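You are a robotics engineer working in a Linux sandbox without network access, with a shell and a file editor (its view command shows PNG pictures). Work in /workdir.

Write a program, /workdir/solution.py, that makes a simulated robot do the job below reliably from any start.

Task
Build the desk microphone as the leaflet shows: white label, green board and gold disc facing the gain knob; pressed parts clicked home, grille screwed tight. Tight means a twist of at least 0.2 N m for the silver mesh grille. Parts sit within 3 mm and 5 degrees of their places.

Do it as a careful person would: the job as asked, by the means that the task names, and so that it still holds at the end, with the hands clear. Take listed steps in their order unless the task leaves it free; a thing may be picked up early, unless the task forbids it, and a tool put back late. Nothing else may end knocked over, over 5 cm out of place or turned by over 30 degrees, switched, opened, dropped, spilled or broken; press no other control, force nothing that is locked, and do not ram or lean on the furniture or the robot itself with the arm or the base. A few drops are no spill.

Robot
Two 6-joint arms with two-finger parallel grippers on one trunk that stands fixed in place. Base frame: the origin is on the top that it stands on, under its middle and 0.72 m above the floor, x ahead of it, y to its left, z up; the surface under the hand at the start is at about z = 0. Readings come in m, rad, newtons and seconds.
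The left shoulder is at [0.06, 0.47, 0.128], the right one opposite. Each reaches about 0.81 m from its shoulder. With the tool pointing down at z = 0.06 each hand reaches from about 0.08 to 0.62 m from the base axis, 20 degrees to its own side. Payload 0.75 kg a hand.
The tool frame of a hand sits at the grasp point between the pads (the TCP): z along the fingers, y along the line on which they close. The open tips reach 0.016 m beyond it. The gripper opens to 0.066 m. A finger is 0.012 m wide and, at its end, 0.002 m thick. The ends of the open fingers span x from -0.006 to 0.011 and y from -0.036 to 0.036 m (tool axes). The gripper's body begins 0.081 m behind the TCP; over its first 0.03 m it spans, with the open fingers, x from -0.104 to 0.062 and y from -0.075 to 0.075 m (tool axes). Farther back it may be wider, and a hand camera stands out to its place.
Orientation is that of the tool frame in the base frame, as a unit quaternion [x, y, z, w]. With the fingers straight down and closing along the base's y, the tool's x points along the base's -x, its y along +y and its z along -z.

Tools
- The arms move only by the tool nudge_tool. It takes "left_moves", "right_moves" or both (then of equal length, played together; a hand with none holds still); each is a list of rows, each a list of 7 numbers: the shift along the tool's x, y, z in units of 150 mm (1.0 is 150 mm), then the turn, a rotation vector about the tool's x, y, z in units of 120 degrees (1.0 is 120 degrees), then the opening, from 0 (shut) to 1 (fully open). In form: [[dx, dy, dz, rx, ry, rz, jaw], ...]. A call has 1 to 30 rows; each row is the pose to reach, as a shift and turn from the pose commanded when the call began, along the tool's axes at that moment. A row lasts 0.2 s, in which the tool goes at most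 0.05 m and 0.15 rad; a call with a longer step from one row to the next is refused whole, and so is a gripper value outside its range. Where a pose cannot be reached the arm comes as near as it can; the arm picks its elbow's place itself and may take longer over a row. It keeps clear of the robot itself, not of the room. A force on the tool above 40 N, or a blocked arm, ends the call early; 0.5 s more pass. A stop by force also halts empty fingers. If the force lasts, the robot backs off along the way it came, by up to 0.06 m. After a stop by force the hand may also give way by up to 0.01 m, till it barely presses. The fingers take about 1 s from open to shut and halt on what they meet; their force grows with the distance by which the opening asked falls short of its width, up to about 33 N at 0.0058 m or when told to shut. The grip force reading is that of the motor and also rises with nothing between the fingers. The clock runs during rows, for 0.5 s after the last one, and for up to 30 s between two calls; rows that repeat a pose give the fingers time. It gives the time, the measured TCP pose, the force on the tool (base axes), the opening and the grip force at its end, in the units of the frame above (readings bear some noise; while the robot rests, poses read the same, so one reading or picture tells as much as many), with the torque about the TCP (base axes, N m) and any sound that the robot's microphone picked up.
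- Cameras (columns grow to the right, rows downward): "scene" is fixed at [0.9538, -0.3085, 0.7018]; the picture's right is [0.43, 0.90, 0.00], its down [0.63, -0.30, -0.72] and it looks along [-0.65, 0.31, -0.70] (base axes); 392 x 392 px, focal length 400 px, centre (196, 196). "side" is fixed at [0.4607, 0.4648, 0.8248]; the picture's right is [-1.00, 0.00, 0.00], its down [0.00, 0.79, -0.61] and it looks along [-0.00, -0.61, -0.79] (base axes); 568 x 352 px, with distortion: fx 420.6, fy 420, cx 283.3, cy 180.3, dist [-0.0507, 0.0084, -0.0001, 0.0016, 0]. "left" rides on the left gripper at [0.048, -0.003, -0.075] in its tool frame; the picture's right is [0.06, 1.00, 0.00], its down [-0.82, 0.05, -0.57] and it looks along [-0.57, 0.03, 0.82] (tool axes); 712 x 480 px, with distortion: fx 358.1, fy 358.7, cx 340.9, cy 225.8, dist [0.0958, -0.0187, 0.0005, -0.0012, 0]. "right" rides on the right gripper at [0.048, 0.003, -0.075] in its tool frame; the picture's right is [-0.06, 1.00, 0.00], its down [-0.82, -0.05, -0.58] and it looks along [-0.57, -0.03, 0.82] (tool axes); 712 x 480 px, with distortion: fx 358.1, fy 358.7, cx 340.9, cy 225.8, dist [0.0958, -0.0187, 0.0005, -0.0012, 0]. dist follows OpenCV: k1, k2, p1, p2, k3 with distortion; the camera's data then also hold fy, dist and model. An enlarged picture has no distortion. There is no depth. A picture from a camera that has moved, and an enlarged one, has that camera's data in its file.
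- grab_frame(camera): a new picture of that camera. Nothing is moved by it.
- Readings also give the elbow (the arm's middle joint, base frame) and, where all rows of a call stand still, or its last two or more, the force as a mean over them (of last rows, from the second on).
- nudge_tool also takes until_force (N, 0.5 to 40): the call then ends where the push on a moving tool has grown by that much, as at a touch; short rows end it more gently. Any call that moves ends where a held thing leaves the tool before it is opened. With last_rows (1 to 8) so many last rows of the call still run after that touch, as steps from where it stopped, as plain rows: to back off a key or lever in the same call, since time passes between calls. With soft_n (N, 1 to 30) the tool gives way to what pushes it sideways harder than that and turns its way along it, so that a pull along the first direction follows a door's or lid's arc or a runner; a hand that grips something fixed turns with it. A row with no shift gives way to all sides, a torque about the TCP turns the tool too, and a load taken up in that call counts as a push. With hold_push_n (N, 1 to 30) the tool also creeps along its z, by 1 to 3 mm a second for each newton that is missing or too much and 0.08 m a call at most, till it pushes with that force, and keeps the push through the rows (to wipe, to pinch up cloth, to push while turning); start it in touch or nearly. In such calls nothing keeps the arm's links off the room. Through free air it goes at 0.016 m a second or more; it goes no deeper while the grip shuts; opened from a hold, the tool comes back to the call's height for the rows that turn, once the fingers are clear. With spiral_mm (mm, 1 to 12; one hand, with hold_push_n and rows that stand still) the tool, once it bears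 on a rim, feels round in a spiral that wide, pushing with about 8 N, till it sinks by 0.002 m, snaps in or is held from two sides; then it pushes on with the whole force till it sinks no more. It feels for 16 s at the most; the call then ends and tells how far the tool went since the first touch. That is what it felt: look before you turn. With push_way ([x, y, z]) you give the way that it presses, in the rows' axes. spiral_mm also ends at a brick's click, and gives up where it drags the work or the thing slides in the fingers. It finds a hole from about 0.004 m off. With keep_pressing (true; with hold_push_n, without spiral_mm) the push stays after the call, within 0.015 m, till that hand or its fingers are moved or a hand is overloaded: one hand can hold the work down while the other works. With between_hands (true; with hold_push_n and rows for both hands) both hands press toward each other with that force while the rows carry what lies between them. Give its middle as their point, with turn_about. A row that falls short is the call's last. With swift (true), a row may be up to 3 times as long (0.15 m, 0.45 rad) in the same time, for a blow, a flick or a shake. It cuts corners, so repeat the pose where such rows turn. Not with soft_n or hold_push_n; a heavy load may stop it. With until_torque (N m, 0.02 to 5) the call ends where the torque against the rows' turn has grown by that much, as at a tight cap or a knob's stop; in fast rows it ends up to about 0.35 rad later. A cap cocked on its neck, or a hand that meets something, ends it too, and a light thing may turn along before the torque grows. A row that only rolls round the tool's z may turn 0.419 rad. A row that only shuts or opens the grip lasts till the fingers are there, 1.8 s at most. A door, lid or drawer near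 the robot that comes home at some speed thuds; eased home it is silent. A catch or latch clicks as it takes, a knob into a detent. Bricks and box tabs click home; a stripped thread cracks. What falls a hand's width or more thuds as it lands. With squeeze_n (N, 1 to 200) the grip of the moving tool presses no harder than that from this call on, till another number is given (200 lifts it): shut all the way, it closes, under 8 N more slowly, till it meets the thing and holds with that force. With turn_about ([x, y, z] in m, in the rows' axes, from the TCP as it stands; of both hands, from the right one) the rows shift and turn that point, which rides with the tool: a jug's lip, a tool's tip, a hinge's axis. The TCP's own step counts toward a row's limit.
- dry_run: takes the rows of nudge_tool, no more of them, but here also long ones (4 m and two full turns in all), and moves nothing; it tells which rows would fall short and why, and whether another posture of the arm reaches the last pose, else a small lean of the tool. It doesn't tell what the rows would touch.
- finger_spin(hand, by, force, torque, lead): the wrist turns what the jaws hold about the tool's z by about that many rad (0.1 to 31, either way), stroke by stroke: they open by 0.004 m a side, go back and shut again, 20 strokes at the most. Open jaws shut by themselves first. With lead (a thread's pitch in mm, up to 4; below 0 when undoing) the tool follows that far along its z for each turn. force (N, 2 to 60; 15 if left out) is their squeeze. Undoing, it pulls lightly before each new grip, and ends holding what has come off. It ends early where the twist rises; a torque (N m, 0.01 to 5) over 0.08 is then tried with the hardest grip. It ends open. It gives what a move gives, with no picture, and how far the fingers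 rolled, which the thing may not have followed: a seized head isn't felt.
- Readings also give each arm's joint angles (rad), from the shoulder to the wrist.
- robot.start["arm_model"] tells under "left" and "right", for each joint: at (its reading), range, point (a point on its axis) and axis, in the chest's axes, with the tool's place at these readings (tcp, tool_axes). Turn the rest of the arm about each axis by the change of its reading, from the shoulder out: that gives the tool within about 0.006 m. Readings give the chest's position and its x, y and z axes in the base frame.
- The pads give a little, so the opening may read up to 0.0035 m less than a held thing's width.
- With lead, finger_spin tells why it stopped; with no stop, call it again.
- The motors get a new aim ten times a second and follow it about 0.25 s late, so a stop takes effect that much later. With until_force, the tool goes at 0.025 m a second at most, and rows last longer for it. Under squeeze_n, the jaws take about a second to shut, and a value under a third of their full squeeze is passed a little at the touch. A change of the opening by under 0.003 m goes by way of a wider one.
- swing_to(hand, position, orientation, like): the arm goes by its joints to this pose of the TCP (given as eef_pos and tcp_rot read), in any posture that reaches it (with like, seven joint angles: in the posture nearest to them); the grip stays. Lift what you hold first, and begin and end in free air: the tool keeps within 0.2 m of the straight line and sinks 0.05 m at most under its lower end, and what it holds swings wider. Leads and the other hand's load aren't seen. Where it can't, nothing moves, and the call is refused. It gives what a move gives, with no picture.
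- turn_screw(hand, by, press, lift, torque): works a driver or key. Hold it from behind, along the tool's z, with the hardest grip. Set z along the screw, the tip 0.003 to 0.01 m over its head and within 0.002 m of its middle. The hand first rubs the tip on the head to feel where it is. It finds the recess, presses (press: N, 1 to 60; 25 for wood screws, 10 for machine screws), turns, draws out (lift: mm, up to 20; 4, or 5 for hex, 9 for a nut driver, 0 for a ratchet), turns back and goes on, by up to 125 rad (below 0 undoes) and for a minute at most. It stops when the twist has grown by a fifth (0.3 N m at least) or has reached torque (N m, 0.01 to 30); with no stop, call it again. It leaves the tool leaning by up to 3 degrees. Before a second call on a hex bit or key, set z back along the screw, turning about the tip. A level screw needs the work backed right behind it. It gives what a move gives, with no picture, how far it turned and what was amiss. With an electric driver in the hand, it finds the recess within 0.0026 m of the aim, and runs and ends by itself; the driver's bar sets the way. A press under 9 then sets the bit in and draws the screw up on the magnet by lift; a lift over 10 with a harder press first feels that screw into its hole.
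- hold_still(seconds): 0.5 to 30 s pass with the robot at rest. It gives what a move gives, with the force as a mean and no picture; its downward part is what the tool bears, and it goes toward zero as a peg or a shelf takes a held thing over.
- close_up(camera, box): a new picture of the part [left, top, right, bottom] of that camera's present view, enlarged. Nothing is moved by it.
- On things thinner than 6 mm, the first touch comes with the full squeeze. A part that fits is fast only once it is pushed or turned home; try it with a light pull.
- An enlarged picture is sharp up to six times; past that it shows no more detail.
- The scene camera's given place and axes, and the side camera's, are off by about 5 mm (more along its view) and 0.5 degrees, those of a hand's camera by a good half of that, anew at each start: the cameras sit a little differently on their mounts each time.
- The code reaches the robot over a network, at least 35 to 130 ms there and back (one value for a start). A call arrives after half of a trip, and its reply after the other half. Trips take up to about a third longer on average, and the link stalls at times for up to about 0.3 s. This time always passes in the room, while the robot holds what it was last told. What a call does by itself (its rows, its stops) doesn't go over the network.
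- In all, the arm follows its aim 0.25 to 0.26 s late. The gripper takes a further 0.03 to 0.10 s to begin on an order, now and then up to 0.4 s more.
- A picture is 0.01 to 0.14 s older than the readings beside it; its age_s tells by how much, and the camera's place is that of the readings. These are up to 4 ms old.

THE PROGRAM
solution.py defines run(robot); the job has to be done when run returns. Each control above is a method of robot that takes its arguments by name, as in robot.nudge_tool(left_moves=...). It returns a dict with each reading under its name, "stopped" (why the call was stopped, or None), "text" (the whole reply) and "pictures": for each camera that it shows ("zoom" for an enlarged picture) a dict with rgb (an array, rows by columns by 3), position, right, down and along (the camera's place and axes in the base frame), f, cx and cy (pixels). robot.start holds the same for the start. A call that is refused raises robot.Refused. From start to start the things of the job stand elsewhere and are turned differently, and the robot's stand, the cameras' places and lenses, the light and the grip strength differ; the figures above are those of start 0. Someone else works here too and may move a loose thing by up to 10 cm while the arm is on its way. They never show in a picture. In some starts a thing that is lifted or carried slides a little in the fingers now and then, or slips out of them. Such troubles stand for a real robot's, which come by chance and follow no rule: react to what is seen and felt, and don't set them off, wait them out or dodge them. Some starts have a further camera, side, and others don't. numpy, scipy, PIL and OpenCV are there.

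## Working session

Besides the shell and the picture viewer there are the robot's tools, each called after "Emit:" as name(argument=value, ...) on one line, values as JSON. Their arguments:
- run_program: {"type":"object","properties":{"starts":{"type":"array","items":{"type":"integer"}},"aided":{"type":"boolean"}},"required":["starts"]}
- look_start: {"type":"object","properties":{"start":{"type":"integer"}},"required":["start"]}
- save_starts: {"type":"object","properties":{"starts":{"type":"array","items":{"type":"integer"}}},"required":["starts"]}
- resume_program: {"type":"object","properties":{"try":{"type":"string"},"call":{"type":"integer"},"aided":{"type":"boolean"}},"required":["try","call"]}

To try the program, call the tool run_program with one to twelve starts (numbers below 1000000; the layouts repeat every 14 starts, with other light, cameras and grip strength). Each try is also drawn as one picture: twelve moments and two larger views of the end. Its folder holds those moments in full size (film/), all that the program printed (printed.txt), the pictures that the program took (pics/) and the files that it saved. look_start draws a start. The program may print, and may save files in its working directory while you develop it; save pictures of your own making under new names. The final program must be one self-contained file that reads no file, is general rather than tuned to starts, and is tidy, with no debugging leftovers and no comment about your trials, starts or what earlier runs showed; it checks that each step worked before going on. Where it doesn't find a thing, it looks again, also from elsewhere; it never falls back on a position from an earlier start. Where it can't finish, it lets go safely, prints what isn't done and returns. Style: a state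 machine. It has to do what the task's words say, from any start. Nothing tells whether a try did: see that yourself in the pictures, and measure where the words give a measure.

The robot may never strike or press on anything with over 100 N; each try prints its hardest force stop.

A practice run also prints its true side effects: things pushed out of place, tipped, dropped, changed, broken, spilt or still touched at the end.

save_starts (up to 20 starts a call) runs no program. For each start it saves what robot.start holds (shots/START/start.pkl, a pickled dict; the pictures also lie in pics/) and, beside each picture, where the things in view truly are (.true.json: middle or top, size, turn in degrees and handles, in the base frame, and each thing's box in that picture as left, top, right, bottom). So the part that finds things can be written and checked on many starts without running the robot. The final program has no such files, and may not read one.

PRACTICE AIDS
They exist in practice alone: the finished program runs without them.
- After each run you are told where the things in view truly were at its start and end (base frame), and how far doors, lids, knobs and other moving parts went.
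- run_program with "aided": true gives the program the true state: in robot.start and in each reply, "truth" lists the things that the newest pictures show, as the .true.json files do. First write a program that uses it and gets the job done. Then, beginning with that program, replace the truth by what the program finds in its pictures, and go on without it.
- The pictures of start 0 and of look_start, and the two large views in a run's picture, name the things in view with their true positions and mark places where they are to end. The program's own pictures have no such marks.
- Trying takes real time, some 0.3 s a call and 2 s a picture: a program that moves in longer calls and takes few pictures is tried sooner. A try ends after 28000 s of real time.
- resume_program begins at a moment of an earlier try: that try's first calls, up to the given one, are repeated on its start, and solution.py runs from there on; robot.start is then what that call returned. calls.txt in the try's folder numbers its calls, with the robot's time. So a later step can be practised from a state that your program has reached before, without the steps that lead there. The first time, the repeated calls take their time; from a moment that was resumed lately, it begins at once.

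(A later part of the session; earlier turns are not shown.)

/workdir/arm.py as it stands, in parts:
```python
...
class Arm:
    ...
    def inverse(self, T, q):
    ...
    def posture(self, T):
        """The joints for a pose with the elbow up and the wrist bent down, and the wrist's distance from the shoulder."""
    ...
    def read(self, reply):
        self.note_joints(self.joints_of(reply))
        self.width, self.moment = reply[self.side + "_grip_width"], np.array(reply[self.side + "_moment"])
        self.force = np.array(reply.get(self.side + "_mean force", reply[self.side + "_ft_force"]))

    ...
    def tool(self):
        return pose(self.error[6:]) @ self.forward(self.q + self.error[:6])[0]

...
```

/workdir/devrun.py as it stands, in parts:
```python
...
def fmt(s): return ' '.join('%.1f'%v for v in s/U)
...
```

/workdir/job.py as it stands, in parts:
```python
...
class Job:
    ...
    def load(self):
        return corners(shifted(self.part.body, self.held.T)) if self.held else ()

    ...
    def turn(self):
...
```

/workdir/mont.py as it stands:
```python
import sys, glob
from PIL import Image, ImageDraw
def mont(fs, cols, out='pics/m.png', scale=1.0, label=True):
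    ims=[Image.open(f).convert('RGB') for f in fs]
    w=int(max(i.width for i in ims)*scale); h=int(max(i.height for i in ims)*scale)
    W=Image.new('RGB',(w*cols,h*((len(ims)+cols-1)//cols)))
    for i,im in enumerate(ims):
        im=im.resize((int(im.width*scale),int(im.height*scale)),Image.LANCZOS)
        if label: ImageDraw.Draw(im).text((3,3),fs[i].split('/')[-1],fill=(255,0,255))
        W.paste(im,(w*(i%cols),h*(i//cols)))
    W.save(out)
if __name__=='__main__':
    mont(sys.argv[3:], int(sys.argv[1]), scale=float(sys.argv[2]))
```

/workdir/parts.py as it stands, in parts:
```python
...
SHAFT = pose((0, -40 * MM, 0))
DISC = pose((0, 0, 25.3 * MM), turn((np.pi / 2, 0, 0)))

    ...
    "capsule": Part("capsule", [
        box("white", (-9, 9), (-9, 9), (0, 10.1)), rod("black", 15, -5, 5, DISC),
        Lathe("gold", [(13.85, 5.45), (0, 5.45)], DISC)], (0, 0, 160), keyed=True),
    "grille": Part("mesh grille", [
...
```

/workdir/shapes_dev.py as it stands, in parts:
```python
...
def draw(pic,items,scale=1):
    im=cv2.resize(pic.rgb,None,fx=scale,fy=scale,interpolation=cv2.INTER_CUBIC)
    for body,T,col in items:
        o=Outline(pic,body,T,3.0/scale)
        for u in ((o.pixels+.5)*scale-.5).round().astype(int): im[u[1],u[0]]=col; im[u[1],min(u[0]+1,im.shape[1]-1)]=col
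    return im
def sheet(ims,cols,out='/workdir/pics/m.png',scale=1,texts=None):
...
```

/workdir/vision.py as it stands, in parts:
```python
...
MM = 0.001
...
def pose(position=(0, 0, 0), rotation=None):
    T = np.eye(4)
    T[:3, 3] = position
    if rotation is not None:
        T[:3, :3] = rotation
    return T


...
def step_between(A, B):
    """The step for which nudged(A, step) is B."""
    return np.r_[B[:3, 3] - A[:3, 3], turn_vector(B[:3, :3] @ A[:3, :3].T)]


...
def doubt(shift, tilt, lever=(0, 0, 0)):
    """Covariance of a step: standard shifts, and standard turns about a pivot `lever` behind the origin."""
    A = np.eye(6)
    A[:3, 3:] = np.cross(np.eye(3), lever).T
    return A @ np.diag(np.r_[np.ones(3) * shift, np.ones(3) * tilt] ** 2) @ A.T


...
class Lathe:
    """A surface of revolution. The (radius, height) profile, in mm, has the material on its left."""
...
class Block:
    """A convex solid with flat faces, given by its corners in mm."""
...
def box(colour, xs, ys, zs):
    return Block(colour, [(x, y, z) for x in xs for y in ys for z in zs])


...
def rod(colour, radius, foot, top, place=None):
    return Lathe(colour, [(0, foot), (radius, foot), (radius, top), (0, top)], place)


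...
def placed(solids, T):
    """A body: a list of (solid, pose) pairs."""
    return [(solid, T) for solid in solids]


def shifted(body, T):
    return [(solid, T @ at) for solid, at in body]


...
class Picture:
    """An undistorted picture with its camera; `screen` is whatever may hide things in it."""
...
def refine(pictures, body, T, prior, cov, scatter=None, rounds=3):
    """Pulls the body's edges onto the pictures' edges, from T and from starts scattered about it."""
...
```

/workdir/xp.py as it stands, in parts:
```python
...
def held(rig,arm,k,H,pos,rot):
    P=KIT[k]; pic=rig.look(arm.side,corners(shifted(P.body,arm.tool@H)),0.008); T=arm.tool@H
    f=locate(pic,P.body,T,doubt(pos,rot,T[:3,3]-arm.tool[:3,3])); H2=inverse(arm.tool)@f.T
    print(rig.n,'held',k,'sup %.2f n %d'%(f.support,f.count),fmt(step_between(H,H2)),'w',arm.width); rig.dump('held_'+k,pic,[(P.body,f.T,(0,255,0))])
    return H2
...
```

View /workdir/pics/m.png

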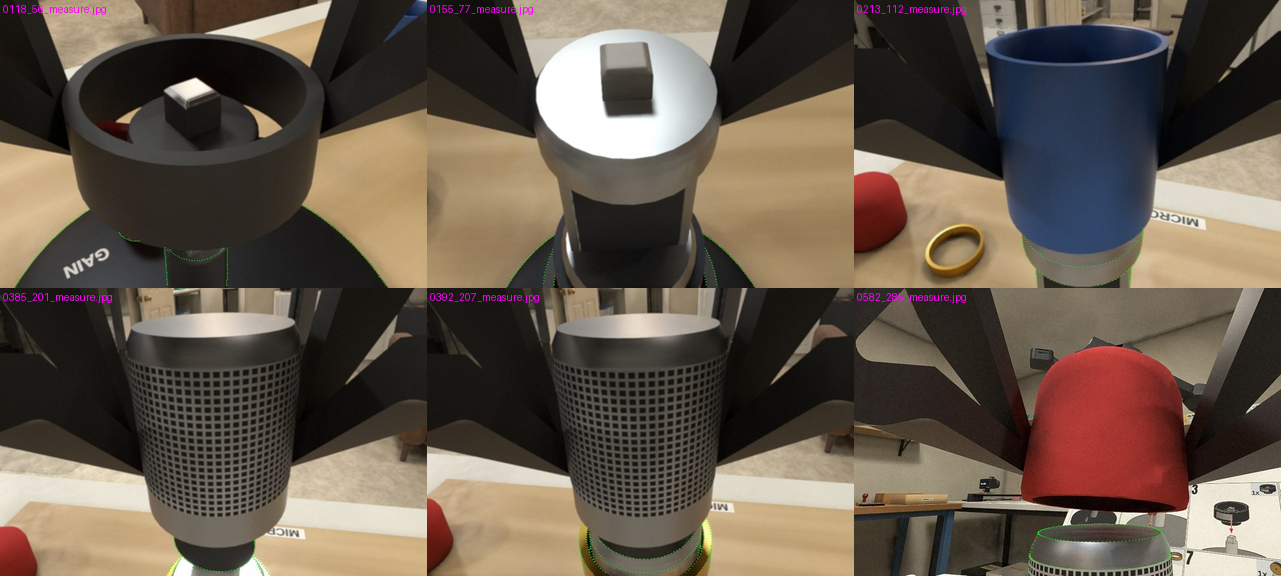

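```bash
cd /workdir && cat runs/026_start0/printed.txt | cut -c1-200; cat > t22.py <<'EOF'
import pickle,sys
from devrun import *
for n in ('0520','0580','0597','0598'):
    job,state,g=pickle.load(open('runs/026_start0/st/%s.pkl'%n,'rb')); a=job.arm
    print(n,state,'q',a.q/DEG,'slack',a.slack/DEG,'reach',a.posture(a.tool)[1],'tilt',np.degrees(np.arccos(-a.tool[2,2])),'err',a.error[:6]/DEG,a.error[6:]/MM)
    print('   held',fmt(step_between(inverse(job.grip),job.held.T)))
EOF
python3 t22.py
```

```text
The gain knob is 0.9 mm and 0.1 degrees off its place.
The gain knob is in place.
Setback: the camera has lost the shock mount
Setback: the shock mount has shifted
The shock mount is 1.0 mm and 0.2 degrees off its place.
The shock mount is in place.
Setback: the chassis has caught on a rim
The chassis is 0.3 mm and 0.6 degrees off its place.
The chassis is in place.
The body tube is 0.7 mm and 0.1 degrees off its place.
The body tube is in place.
The trim ring is 0.4 mm and 0.7 degrees off its place.
The trim ring is in place.
The capsule is 1.9 mm and 0.9 degrees off its place.
The capsule is in place.
The mesh grille is 1.7 mm and 0.4 degrees off its place.
The twist reads 0.42 N m.
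The mesh grille is 1.3 mm and 0.4 degrees off its place.
The mesh grille is in place.
Setback: the foam windscreen has caught on a rim
Setback: the foam windscreen doesn't slide down
Setback: the desk stand isn't where it was
Setback: the foam windscreen has caught on a rim
Setback: row 1 steps farther than a row can; nothing moved
Setback: row 1 steps farther than a row can; nothing moved
Setback: row 1 steps farther than a row can; nothing moved
Setback: row 1 steps farther than a row can; nothing moved
Setback: row 1 steps farther than a row can; nothing moved
Setback: row 1 steps farther than a row can; nothing moved
Setback: the left arm was stopped on its way
Not done: foam windscreen
calls 601 sim 847 real 1497
0520 align q [62.117 22.021 62.083 -0.51  56.917 -1.932] slack [0.025 0.032 0.043 0.129 0.074 0.039] reach 0.5467899852484877 tilt 40.3290795892853 err [-0.249 -0.24   0.088  0.867 -1.153  1.871] [-0.282  8.765 -0.075]
   held -0.3 0.1 -0.9 -0.4 0.6 -0.0
0580 align q [ 41.827  28.022  70.707  71.57   62.462 -93.489] slack [-0.141 -0.147  0.472  0.194  0.143 -0.025] reach 0.5259007400852925 tilt 70.9035773886939 err [-0.363 -0.34  -0.03   1.121 -1.202  1.684] [-0.24   9.425 -0.081]
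   held 4.8 -1.1 -7.1 2.1 30.7 -2.4
0597 recover q [  44.28    32.744   72.624   84.512   60.527 -101.588] slack [ 0.    -1.063 -2.379 -2.02   0.322  3.978] reach 0.5207811011596601 tilt 78.79024699197305 err [-0.363 -0.34  -0.03   1.121 -1.202  1.684] [-0.24   9.425 -0.081]
   held 4.7 -0.1 -11.0 0.7 42.6 -0.0
0598 recover q [  44.26    32.801   73.575   84.684   60.639 -104.003] slack [-3.425 -4.355  3.344  3.372  3.63  -1.115] reach 0.518202423245184 tilt 78.47168252551752 err [-0.363 -0.34  -0.03   1.121 -1.202  1.684] [-0.24   9.425 -0.081]
   held 4.7 -0.1 -11.0 0.7 42.6 -0.0
```

```bash
cd /workdir && awk '/^309 t/,/^327 t/' runs/026_start0/log.txt | cut -c1-150; python3 mont.py 2 1 $(ls runs/026_start0/o/*.jpg | grep -E "/0(353_.*refit|359_.*refit|322|365_.*seated)" | head -5)
```

```text
309 t394 STATE approach ['capsule'] right
    311 discover s0.45 n275 d -2.7 -0.2 -6.0 0.1 0.1 -0.9
311 t400 STATE grasp ['capsule'] right
    313 follow_up s0.39 n376 d -0.5 -0.3 1.5 0.5 -0.1 -0.0
    315 follow_up s0.39 n381 d -0.1 -0.5 0.6 -0.7 -0.3 0.3
    321 follow_up s0.39 n382 d -0.1 -0.1 0.2 -0.1 -0.0 -0.1
    324 refit_held s0.44 n321 d 1.0 -1.4 -0.4 -0.1 -0.2 0.1
    324 refit_held s0.44 n321 d 1.0 -1.4 -0.4 -0.1 -0.2 0.1
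324 t414 STATE carry ['capsule'] right
    326 refit_held s0.43 n320 d -0.1 0.1 -0.0 0.1 0.2 -0.1
    327 discover s0.56 n445 d -1.4 -1.3 3.8 -0.1 -0.3 0.0
327 t418 STATE align ['capsule'] right
```

View /workdir/pics/m.png

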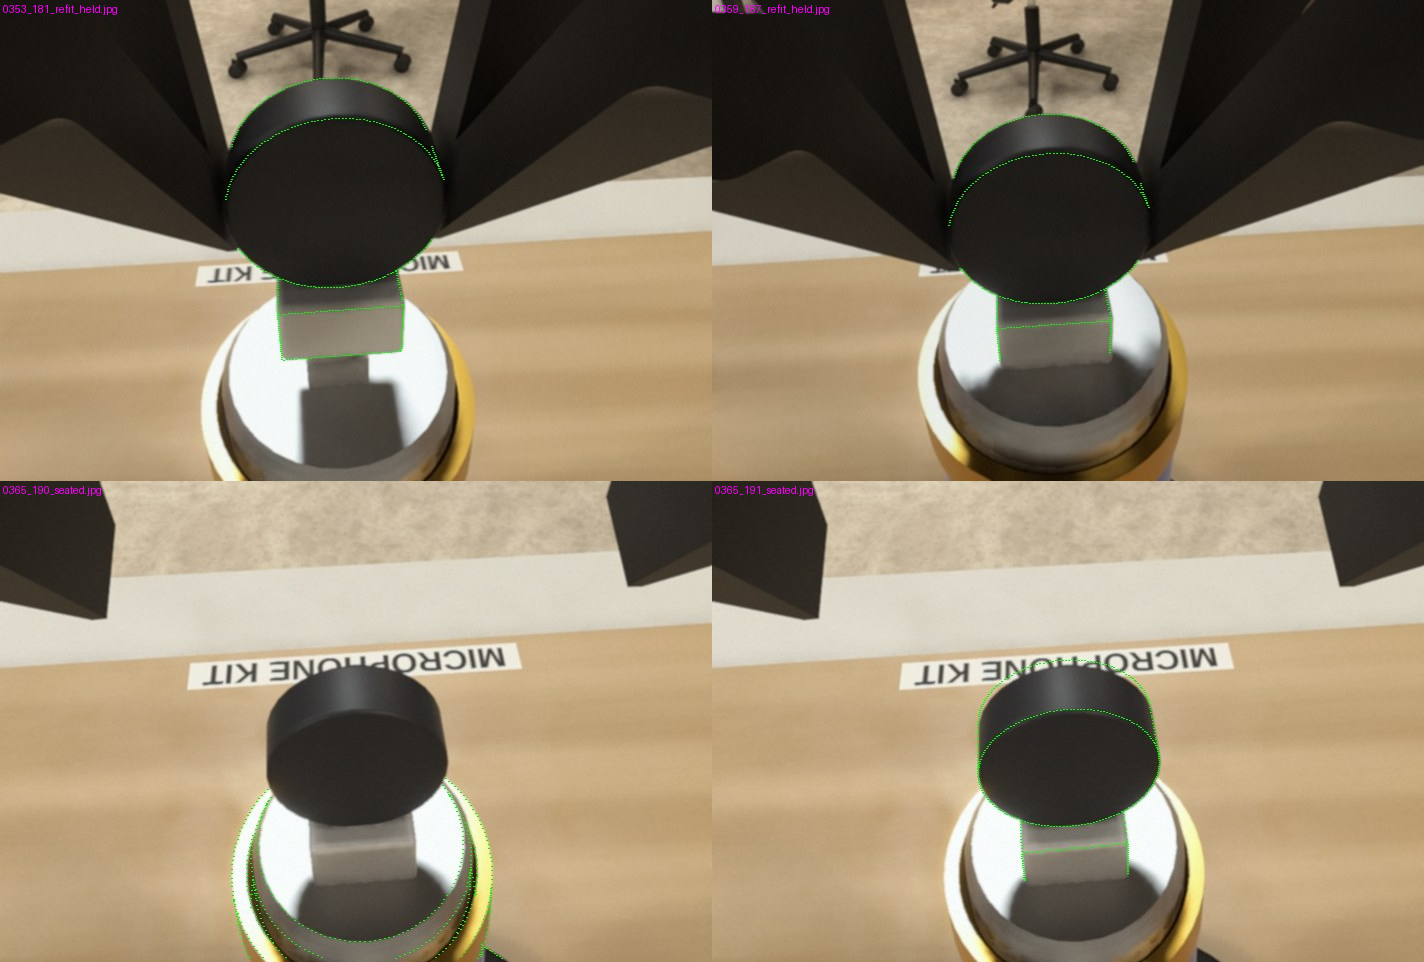

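```bash
cd /workdir && cat > t23.py <<'EOF'
import pickle,glob,sys
from devrun import *
from shapes_dev import draw,sheet
def load(f):
    d=pickle.load(open(f,'rb')); d['pic']=Picture(cv2.imdecode(d['png'],1),d['camera'],d['f'],d['centre'],d['screen']); return d
if __name__=='__main__':
    d=load(glob.glob('runs/026_start0/o/0359_*refit*.pkl')[0]); a=cv2.resize(d['pic'].rgb[::-1,::-1][90:420,190:470],None,fx=2.5,fy=2.5,interpolation=cv2.INTER_CUBIC)
    d=load(glob.glob('runs/026_start0/o/0315_*follow*.pkl')[0]); b=cv2.resize(d['pic'].rgb[::-1,::-1][60:420,200:520],None,fx=2.3,fy=2.3,interpolation=cv2.INTER_CUBIC)
    g=lambda x:(255*(x/255)**.55).astype(np.uint8)
    sheet([g(a),g(b)],2)
EOF
python3 t23.py
```

```text
(no output)
```

View /workdir/pics/m.png

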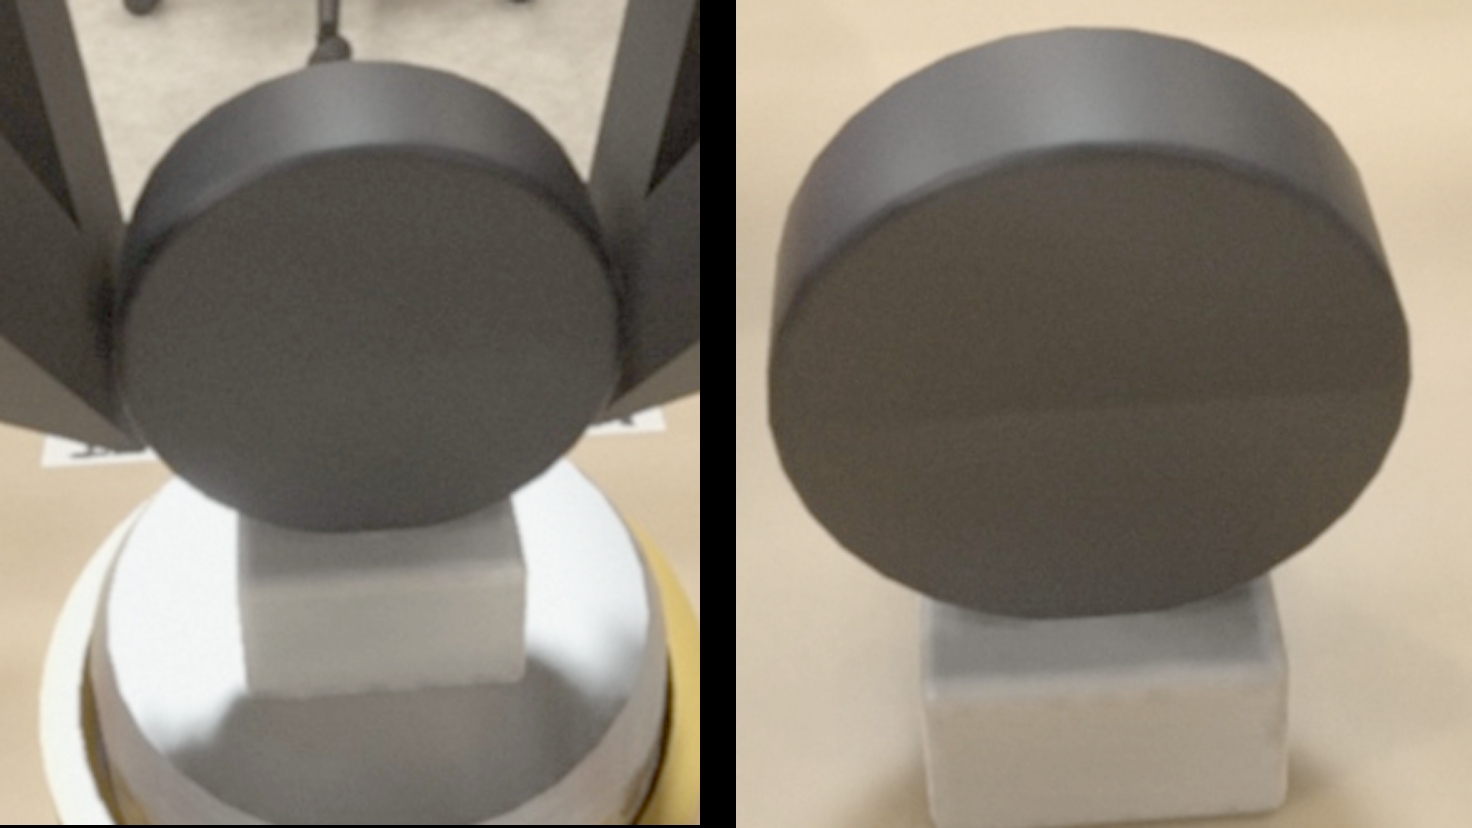

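```bash
cd /workdir && cat > t24.py <<'EOF'
from t23 import *
def capsule(p):
    R,t,b,zc,bw,bh,c=p; D=pose((0,0,zc*MM),turn((np.pi/2,0,0)))
    blk=Block('white',[(x*h,y*h,z) for h,z in ((bw,0.3),(bw,bh-c),(bw-c,bh)) for x in(-1,1) for y in(-1,1)])
    return placed([box('white',(-bw,bw),(-bw,bw),(c,bh)),Lathe('black',[(0,-t),(R-b,-t),(R,b-t),(R,t-b),(R-b,t),(0,t)],D,smooth=True),Lathe('gold',[(13.6,t+.4),(0,t+.4)],D)],np.eye(4))
rest=[pc for n in('stand','knob','mount','chassis','tube','ring') for pc in shifted(KIT[n].body,inverse(KIT['capsule'].seat)@KIT[n].seat)]
items=[]
for pat,dz in(('0359_*measure',0),('0364_*disc',0),('0365_190',0),('0383_*disc',-7.7),('0385_*meas',-7.7)):
    d=load(glob.glob('runs/026_start0/o/%s*.pkl'%pat)[0])
    d['pic'].screen=[s for s in d['screen'] if not(dz==0 and s[0].colour in('white','gold') or (dz==0 and isinstance(s[0],Lathe)))]
    items.append([d['pic'],d['fit']@pose((0,0,-dz*MM)),True])
for pat in('0311_*disc','0313_*','0315_*','0321_*','0326_*','0353_*refit'):
    d=load(glob.glob('runs/026_start0/o/%s*.pkl'%pat)[0]); items.append([d['pic'],d['fit'],False])
def score(p,show=False):
    cap=capsule(p); S=[]; ims=[]
    for it in items:
        pic,T,asm=it
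        if asm:
            keep=pic.screen; pic.screen=keep+shifted(cap,T)
            if len(it)==3: it[1]=T=refine([pic],rest,T,T,doubt(.7*MM,.3*DEG)).T; it.append(1)
            pic.screen=keep+shifted(rest,T); f=refine([pic],cap,T,T,doubt(.1*MM,[.1*DEG,.1*DEG,1*DEG]),None,2); pic.screen=keep
        else: f=refine([pic],cap,T,T,doubt(1.5*MM,1*DEG),doubt(.7*MM,.3*DEG),2)
        S.append(f.support)
        if show: ims.append(draw(pic,[(cap,f.T,(0,255,0))])[::-1,::-1]); print(fmt(step_between(T,f.T)),f.support,f.count)
    if show: sheet([ims[i] for i in(0,2,3,7,9,10)],3,scale=.7)
    return np.mean(S[:5])+np.mean(S[5:])
p=np.array([14.9,5,.5,25,8.9,10,.3]); best=score(p); print(best)
for st in(.3,.3,.15,.1):
    for k in range(7):
        for s in(-st,st):
            q=p.copy(); q[k]+=s
            if q[2]<.05: continue
            v=score(q)
            if v>best: best,p=v,q; break
    print(p,best,flush=True)
score(p,True)
EOF
time python3 t24.py
```

```text
1.151615453090244Traceback (most recent call last):
  File "/workdir/t24.py", line 33, in <module>
    v=score(q)
  File "/workdir/t24.py", line 17, in score
    pic,T,asm=it
    ^^^^^^^^^
ValueError: too many values to unpack (expected 3)

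real	0m1.079s
user	0m1.212s
sys	0m0.211s
```

View /workdir/pics/m.png

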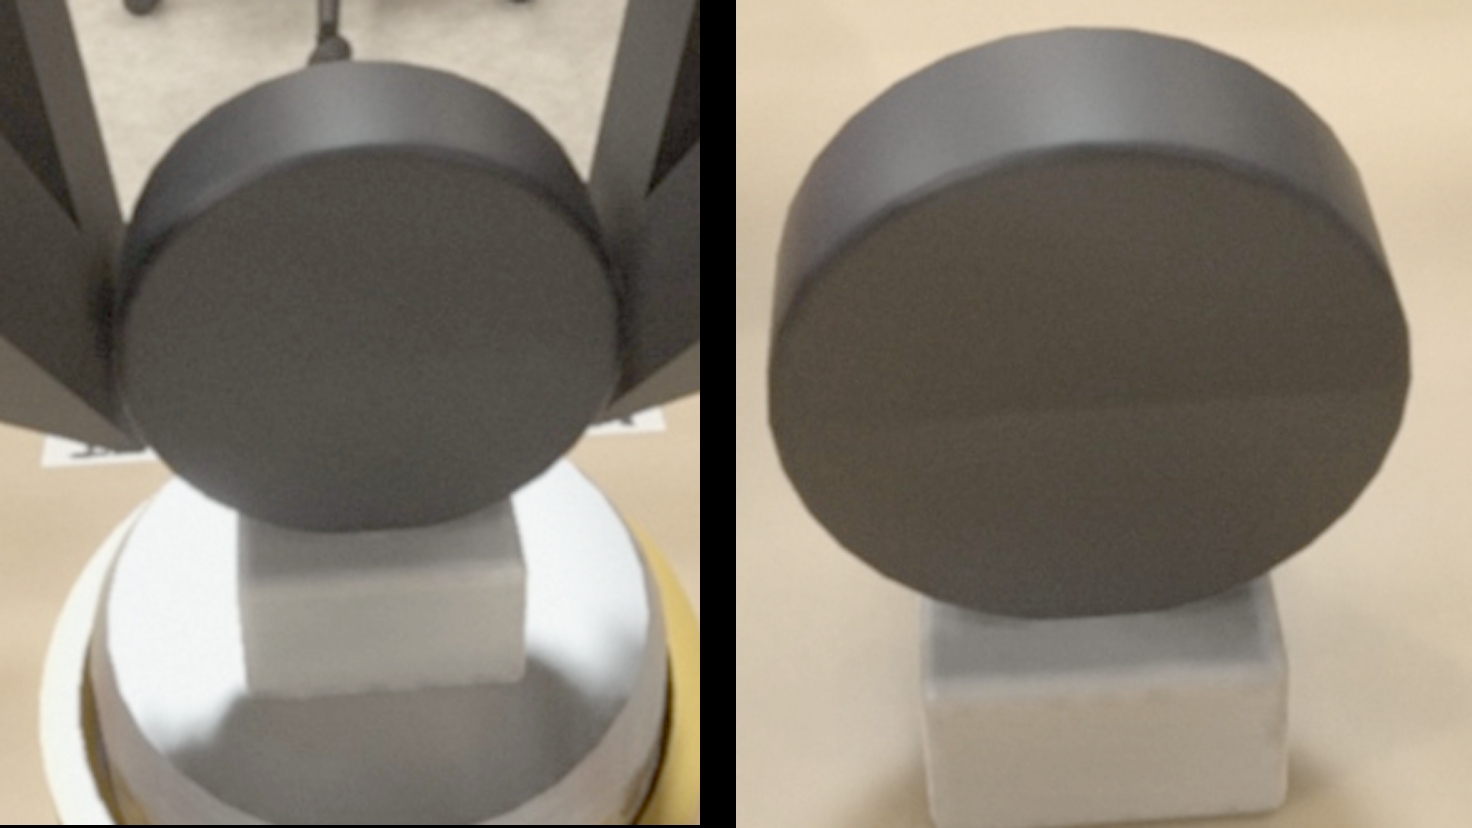

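```bash
cd /workdir && sed -i 's/pic,T,asm=it$/pic,T,asm=it[:3]/' t24.py && time python3 t24.py && python3 mont.py 1 0.8 pics/m.png
```

```text
1.151615453090244
[14.9  5.   0.5 25.   8.9 10.   0. ] 1.1692938571210427
[14.9  5.   0.5 24.7  8.9  9.7 -0.3] 1.1781800937481735
[14.9   5.    0.5  24.55  8.9   9.55 -0.3 ] 1.183456507608999
[14.9   4.9   0.5  24.45  8.9   9.65 -0.3 ] 1.200544160530753
0.2 0.1 0.3 -0.1 0.1 -0.3 0.6063661415556361 179
0.2 0.1 0.1 -0.1 0.0 -1.4 0.6958004859449954 190
0.1 0.2 0.2 -0.2 -0.0 -1.3 0.6847288534425645 187
0.0 0.0 0.0 0.0 0.0 0.0 0.0 0
-0.1 0.1 0.0 -0.0 -0.0 0.3 0.7678070189981389 49
-1.8 -2.2 4.5 -0.3 -0.5 0.0 0.6916985423261928 227
-1.6 -1.8 3.4 -0.3 -0.3 0.1 0.658423243576648 310
-1.3 -1.1 2.5 0.3 -0.1 -0.3 0.6638264094714221 312
-1.2 -1.0 2.3 0.5 -0.1 -0.1 0.6352630563266756 318
-1.0 -1.2 2.4 0.3 -0.7 -0.2 0.6222295859742952 271
-1.1 -1.1 2.2 0.3 -0.4 -0.2 0.6261811255796833 221
real	0m12.959s
user	0m23.406s
sys	0m0.919s
```

View /workdir/pics/m.png

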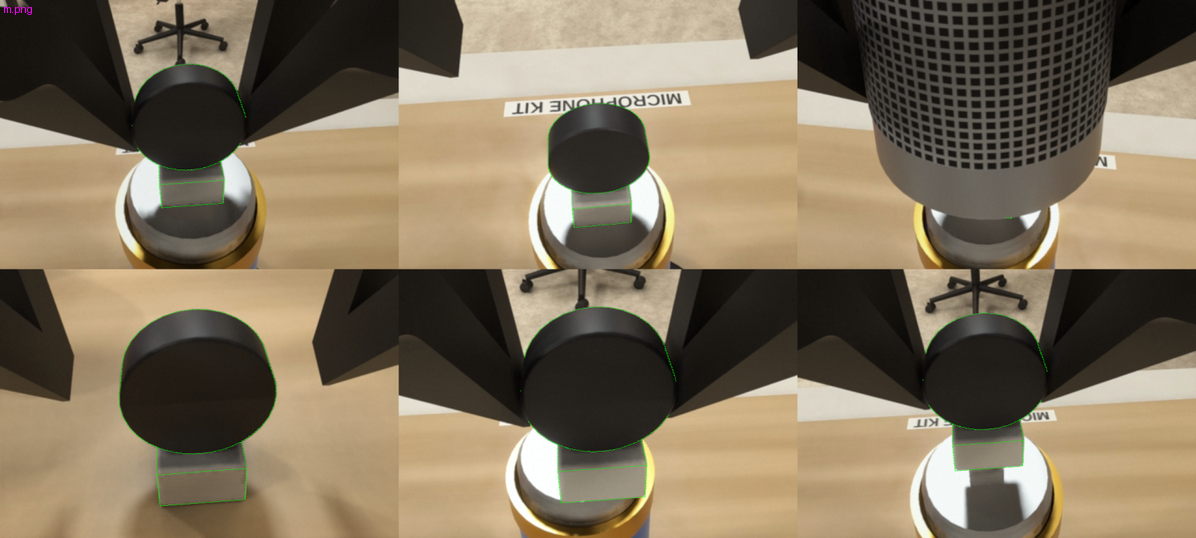

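```bash
cd /workdir && python3 - <<'EOF'
s=open('parts.py').read()
s=s.replace("DISC = pose((0, 0, 25.3 * MM)","DISC = pose((0, 0, 24.7 * MM)")
s=s.replace('''        box("white", (-9, 9), (-9, 9), (0, 10.1)), rod("black", 15, -5, 5, DISC),
        Lathe("gold", [(13.85, 5.45), (0, 5.45)], DISC)]''','''        box("white", (-8.9, 8.9), (-8.9, 8.9), (0, 9.9)),
        Lathe("black", [(0, -4.9), (14.4, -4.9), (14.9, -4.4), (14.9, 4.4), (14.4, 4.9), (0, 4.9)], DISC, smooth=True),
        Lathe("gold", [(13.6, 5.3), (0, 5.3)], DISC)]''')
open('parts.py','w').write(s)
EOF
cat > t25.py <<'EOF'
from t23 import *
g=lambda x:(255*(x/255)**.55).astype(np.uint8)
ims=[]
for pat in sys.argv[1:]:
    d=load(glob.glob('runs/%s*.pkl'%pat)[0]); p=d['pic']; p.rgb=g(p.rgb)
    ims.append(draw(p,[(d['body'],d['fit'],(0,255,0))])[::-1,::-1])
sheet(ims,2)
EOF
python3 t25.py '026_start0/o/0126_*refit' '026_start0/o/0126_*meas' '026_start0/o/0131_*disc' '026_start0/o/0100_*foll'
```

```text
(no output)
```

View /workdir/pics/m.png

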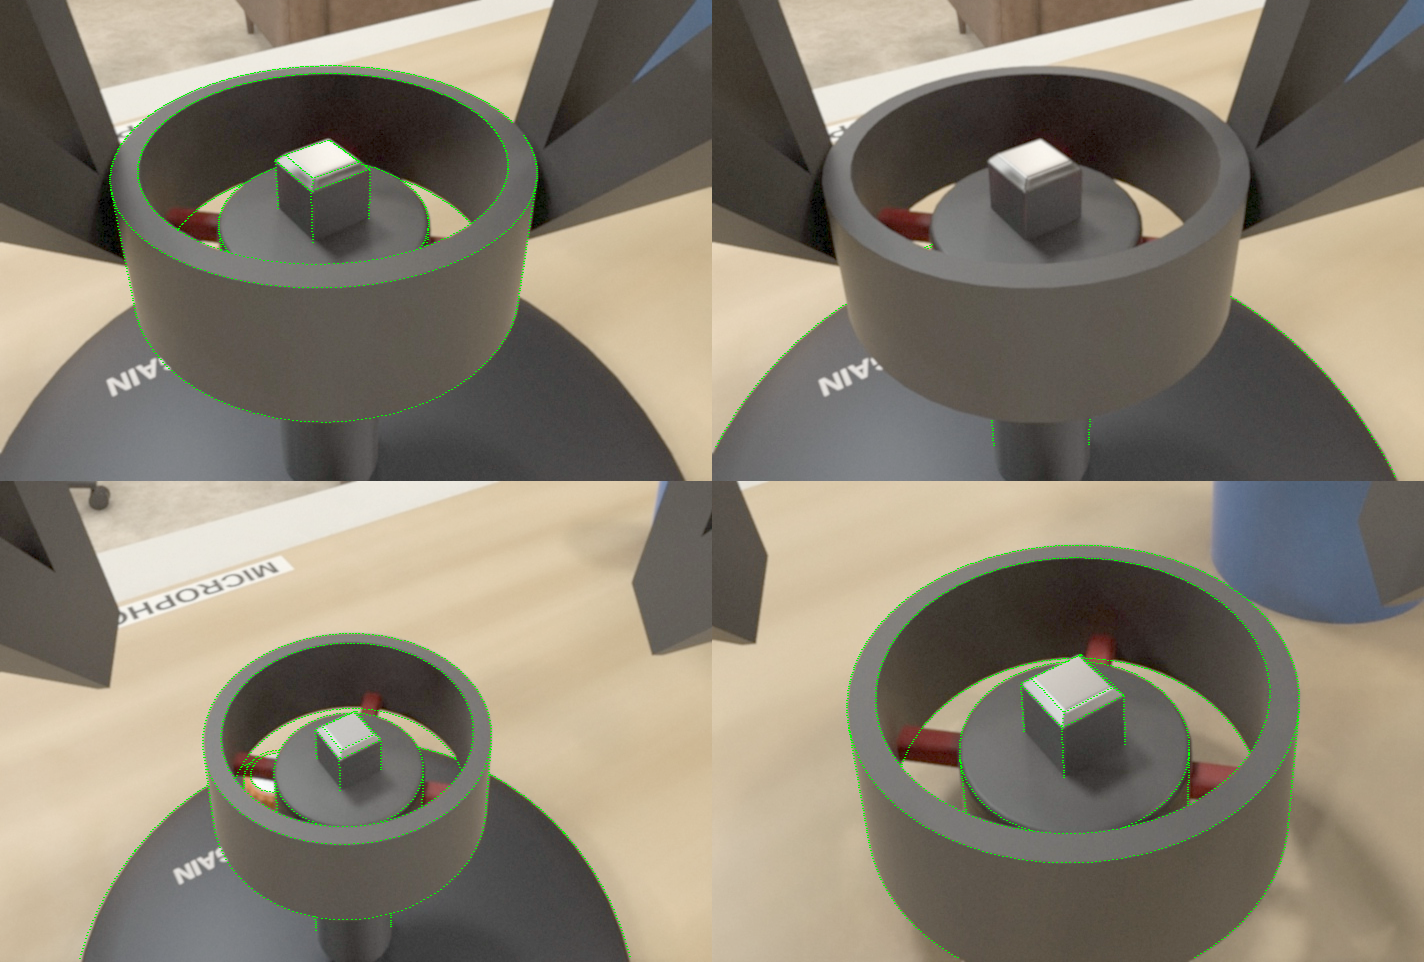

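```bash
cd /workdir; python3 t25.py '026_start0/o/0479_*disc' '026_start0/o/0418_*disc' '026_start0/o/0486_*foll' '026_start0/o/0501_*refit'
```

```text
(no output)
```

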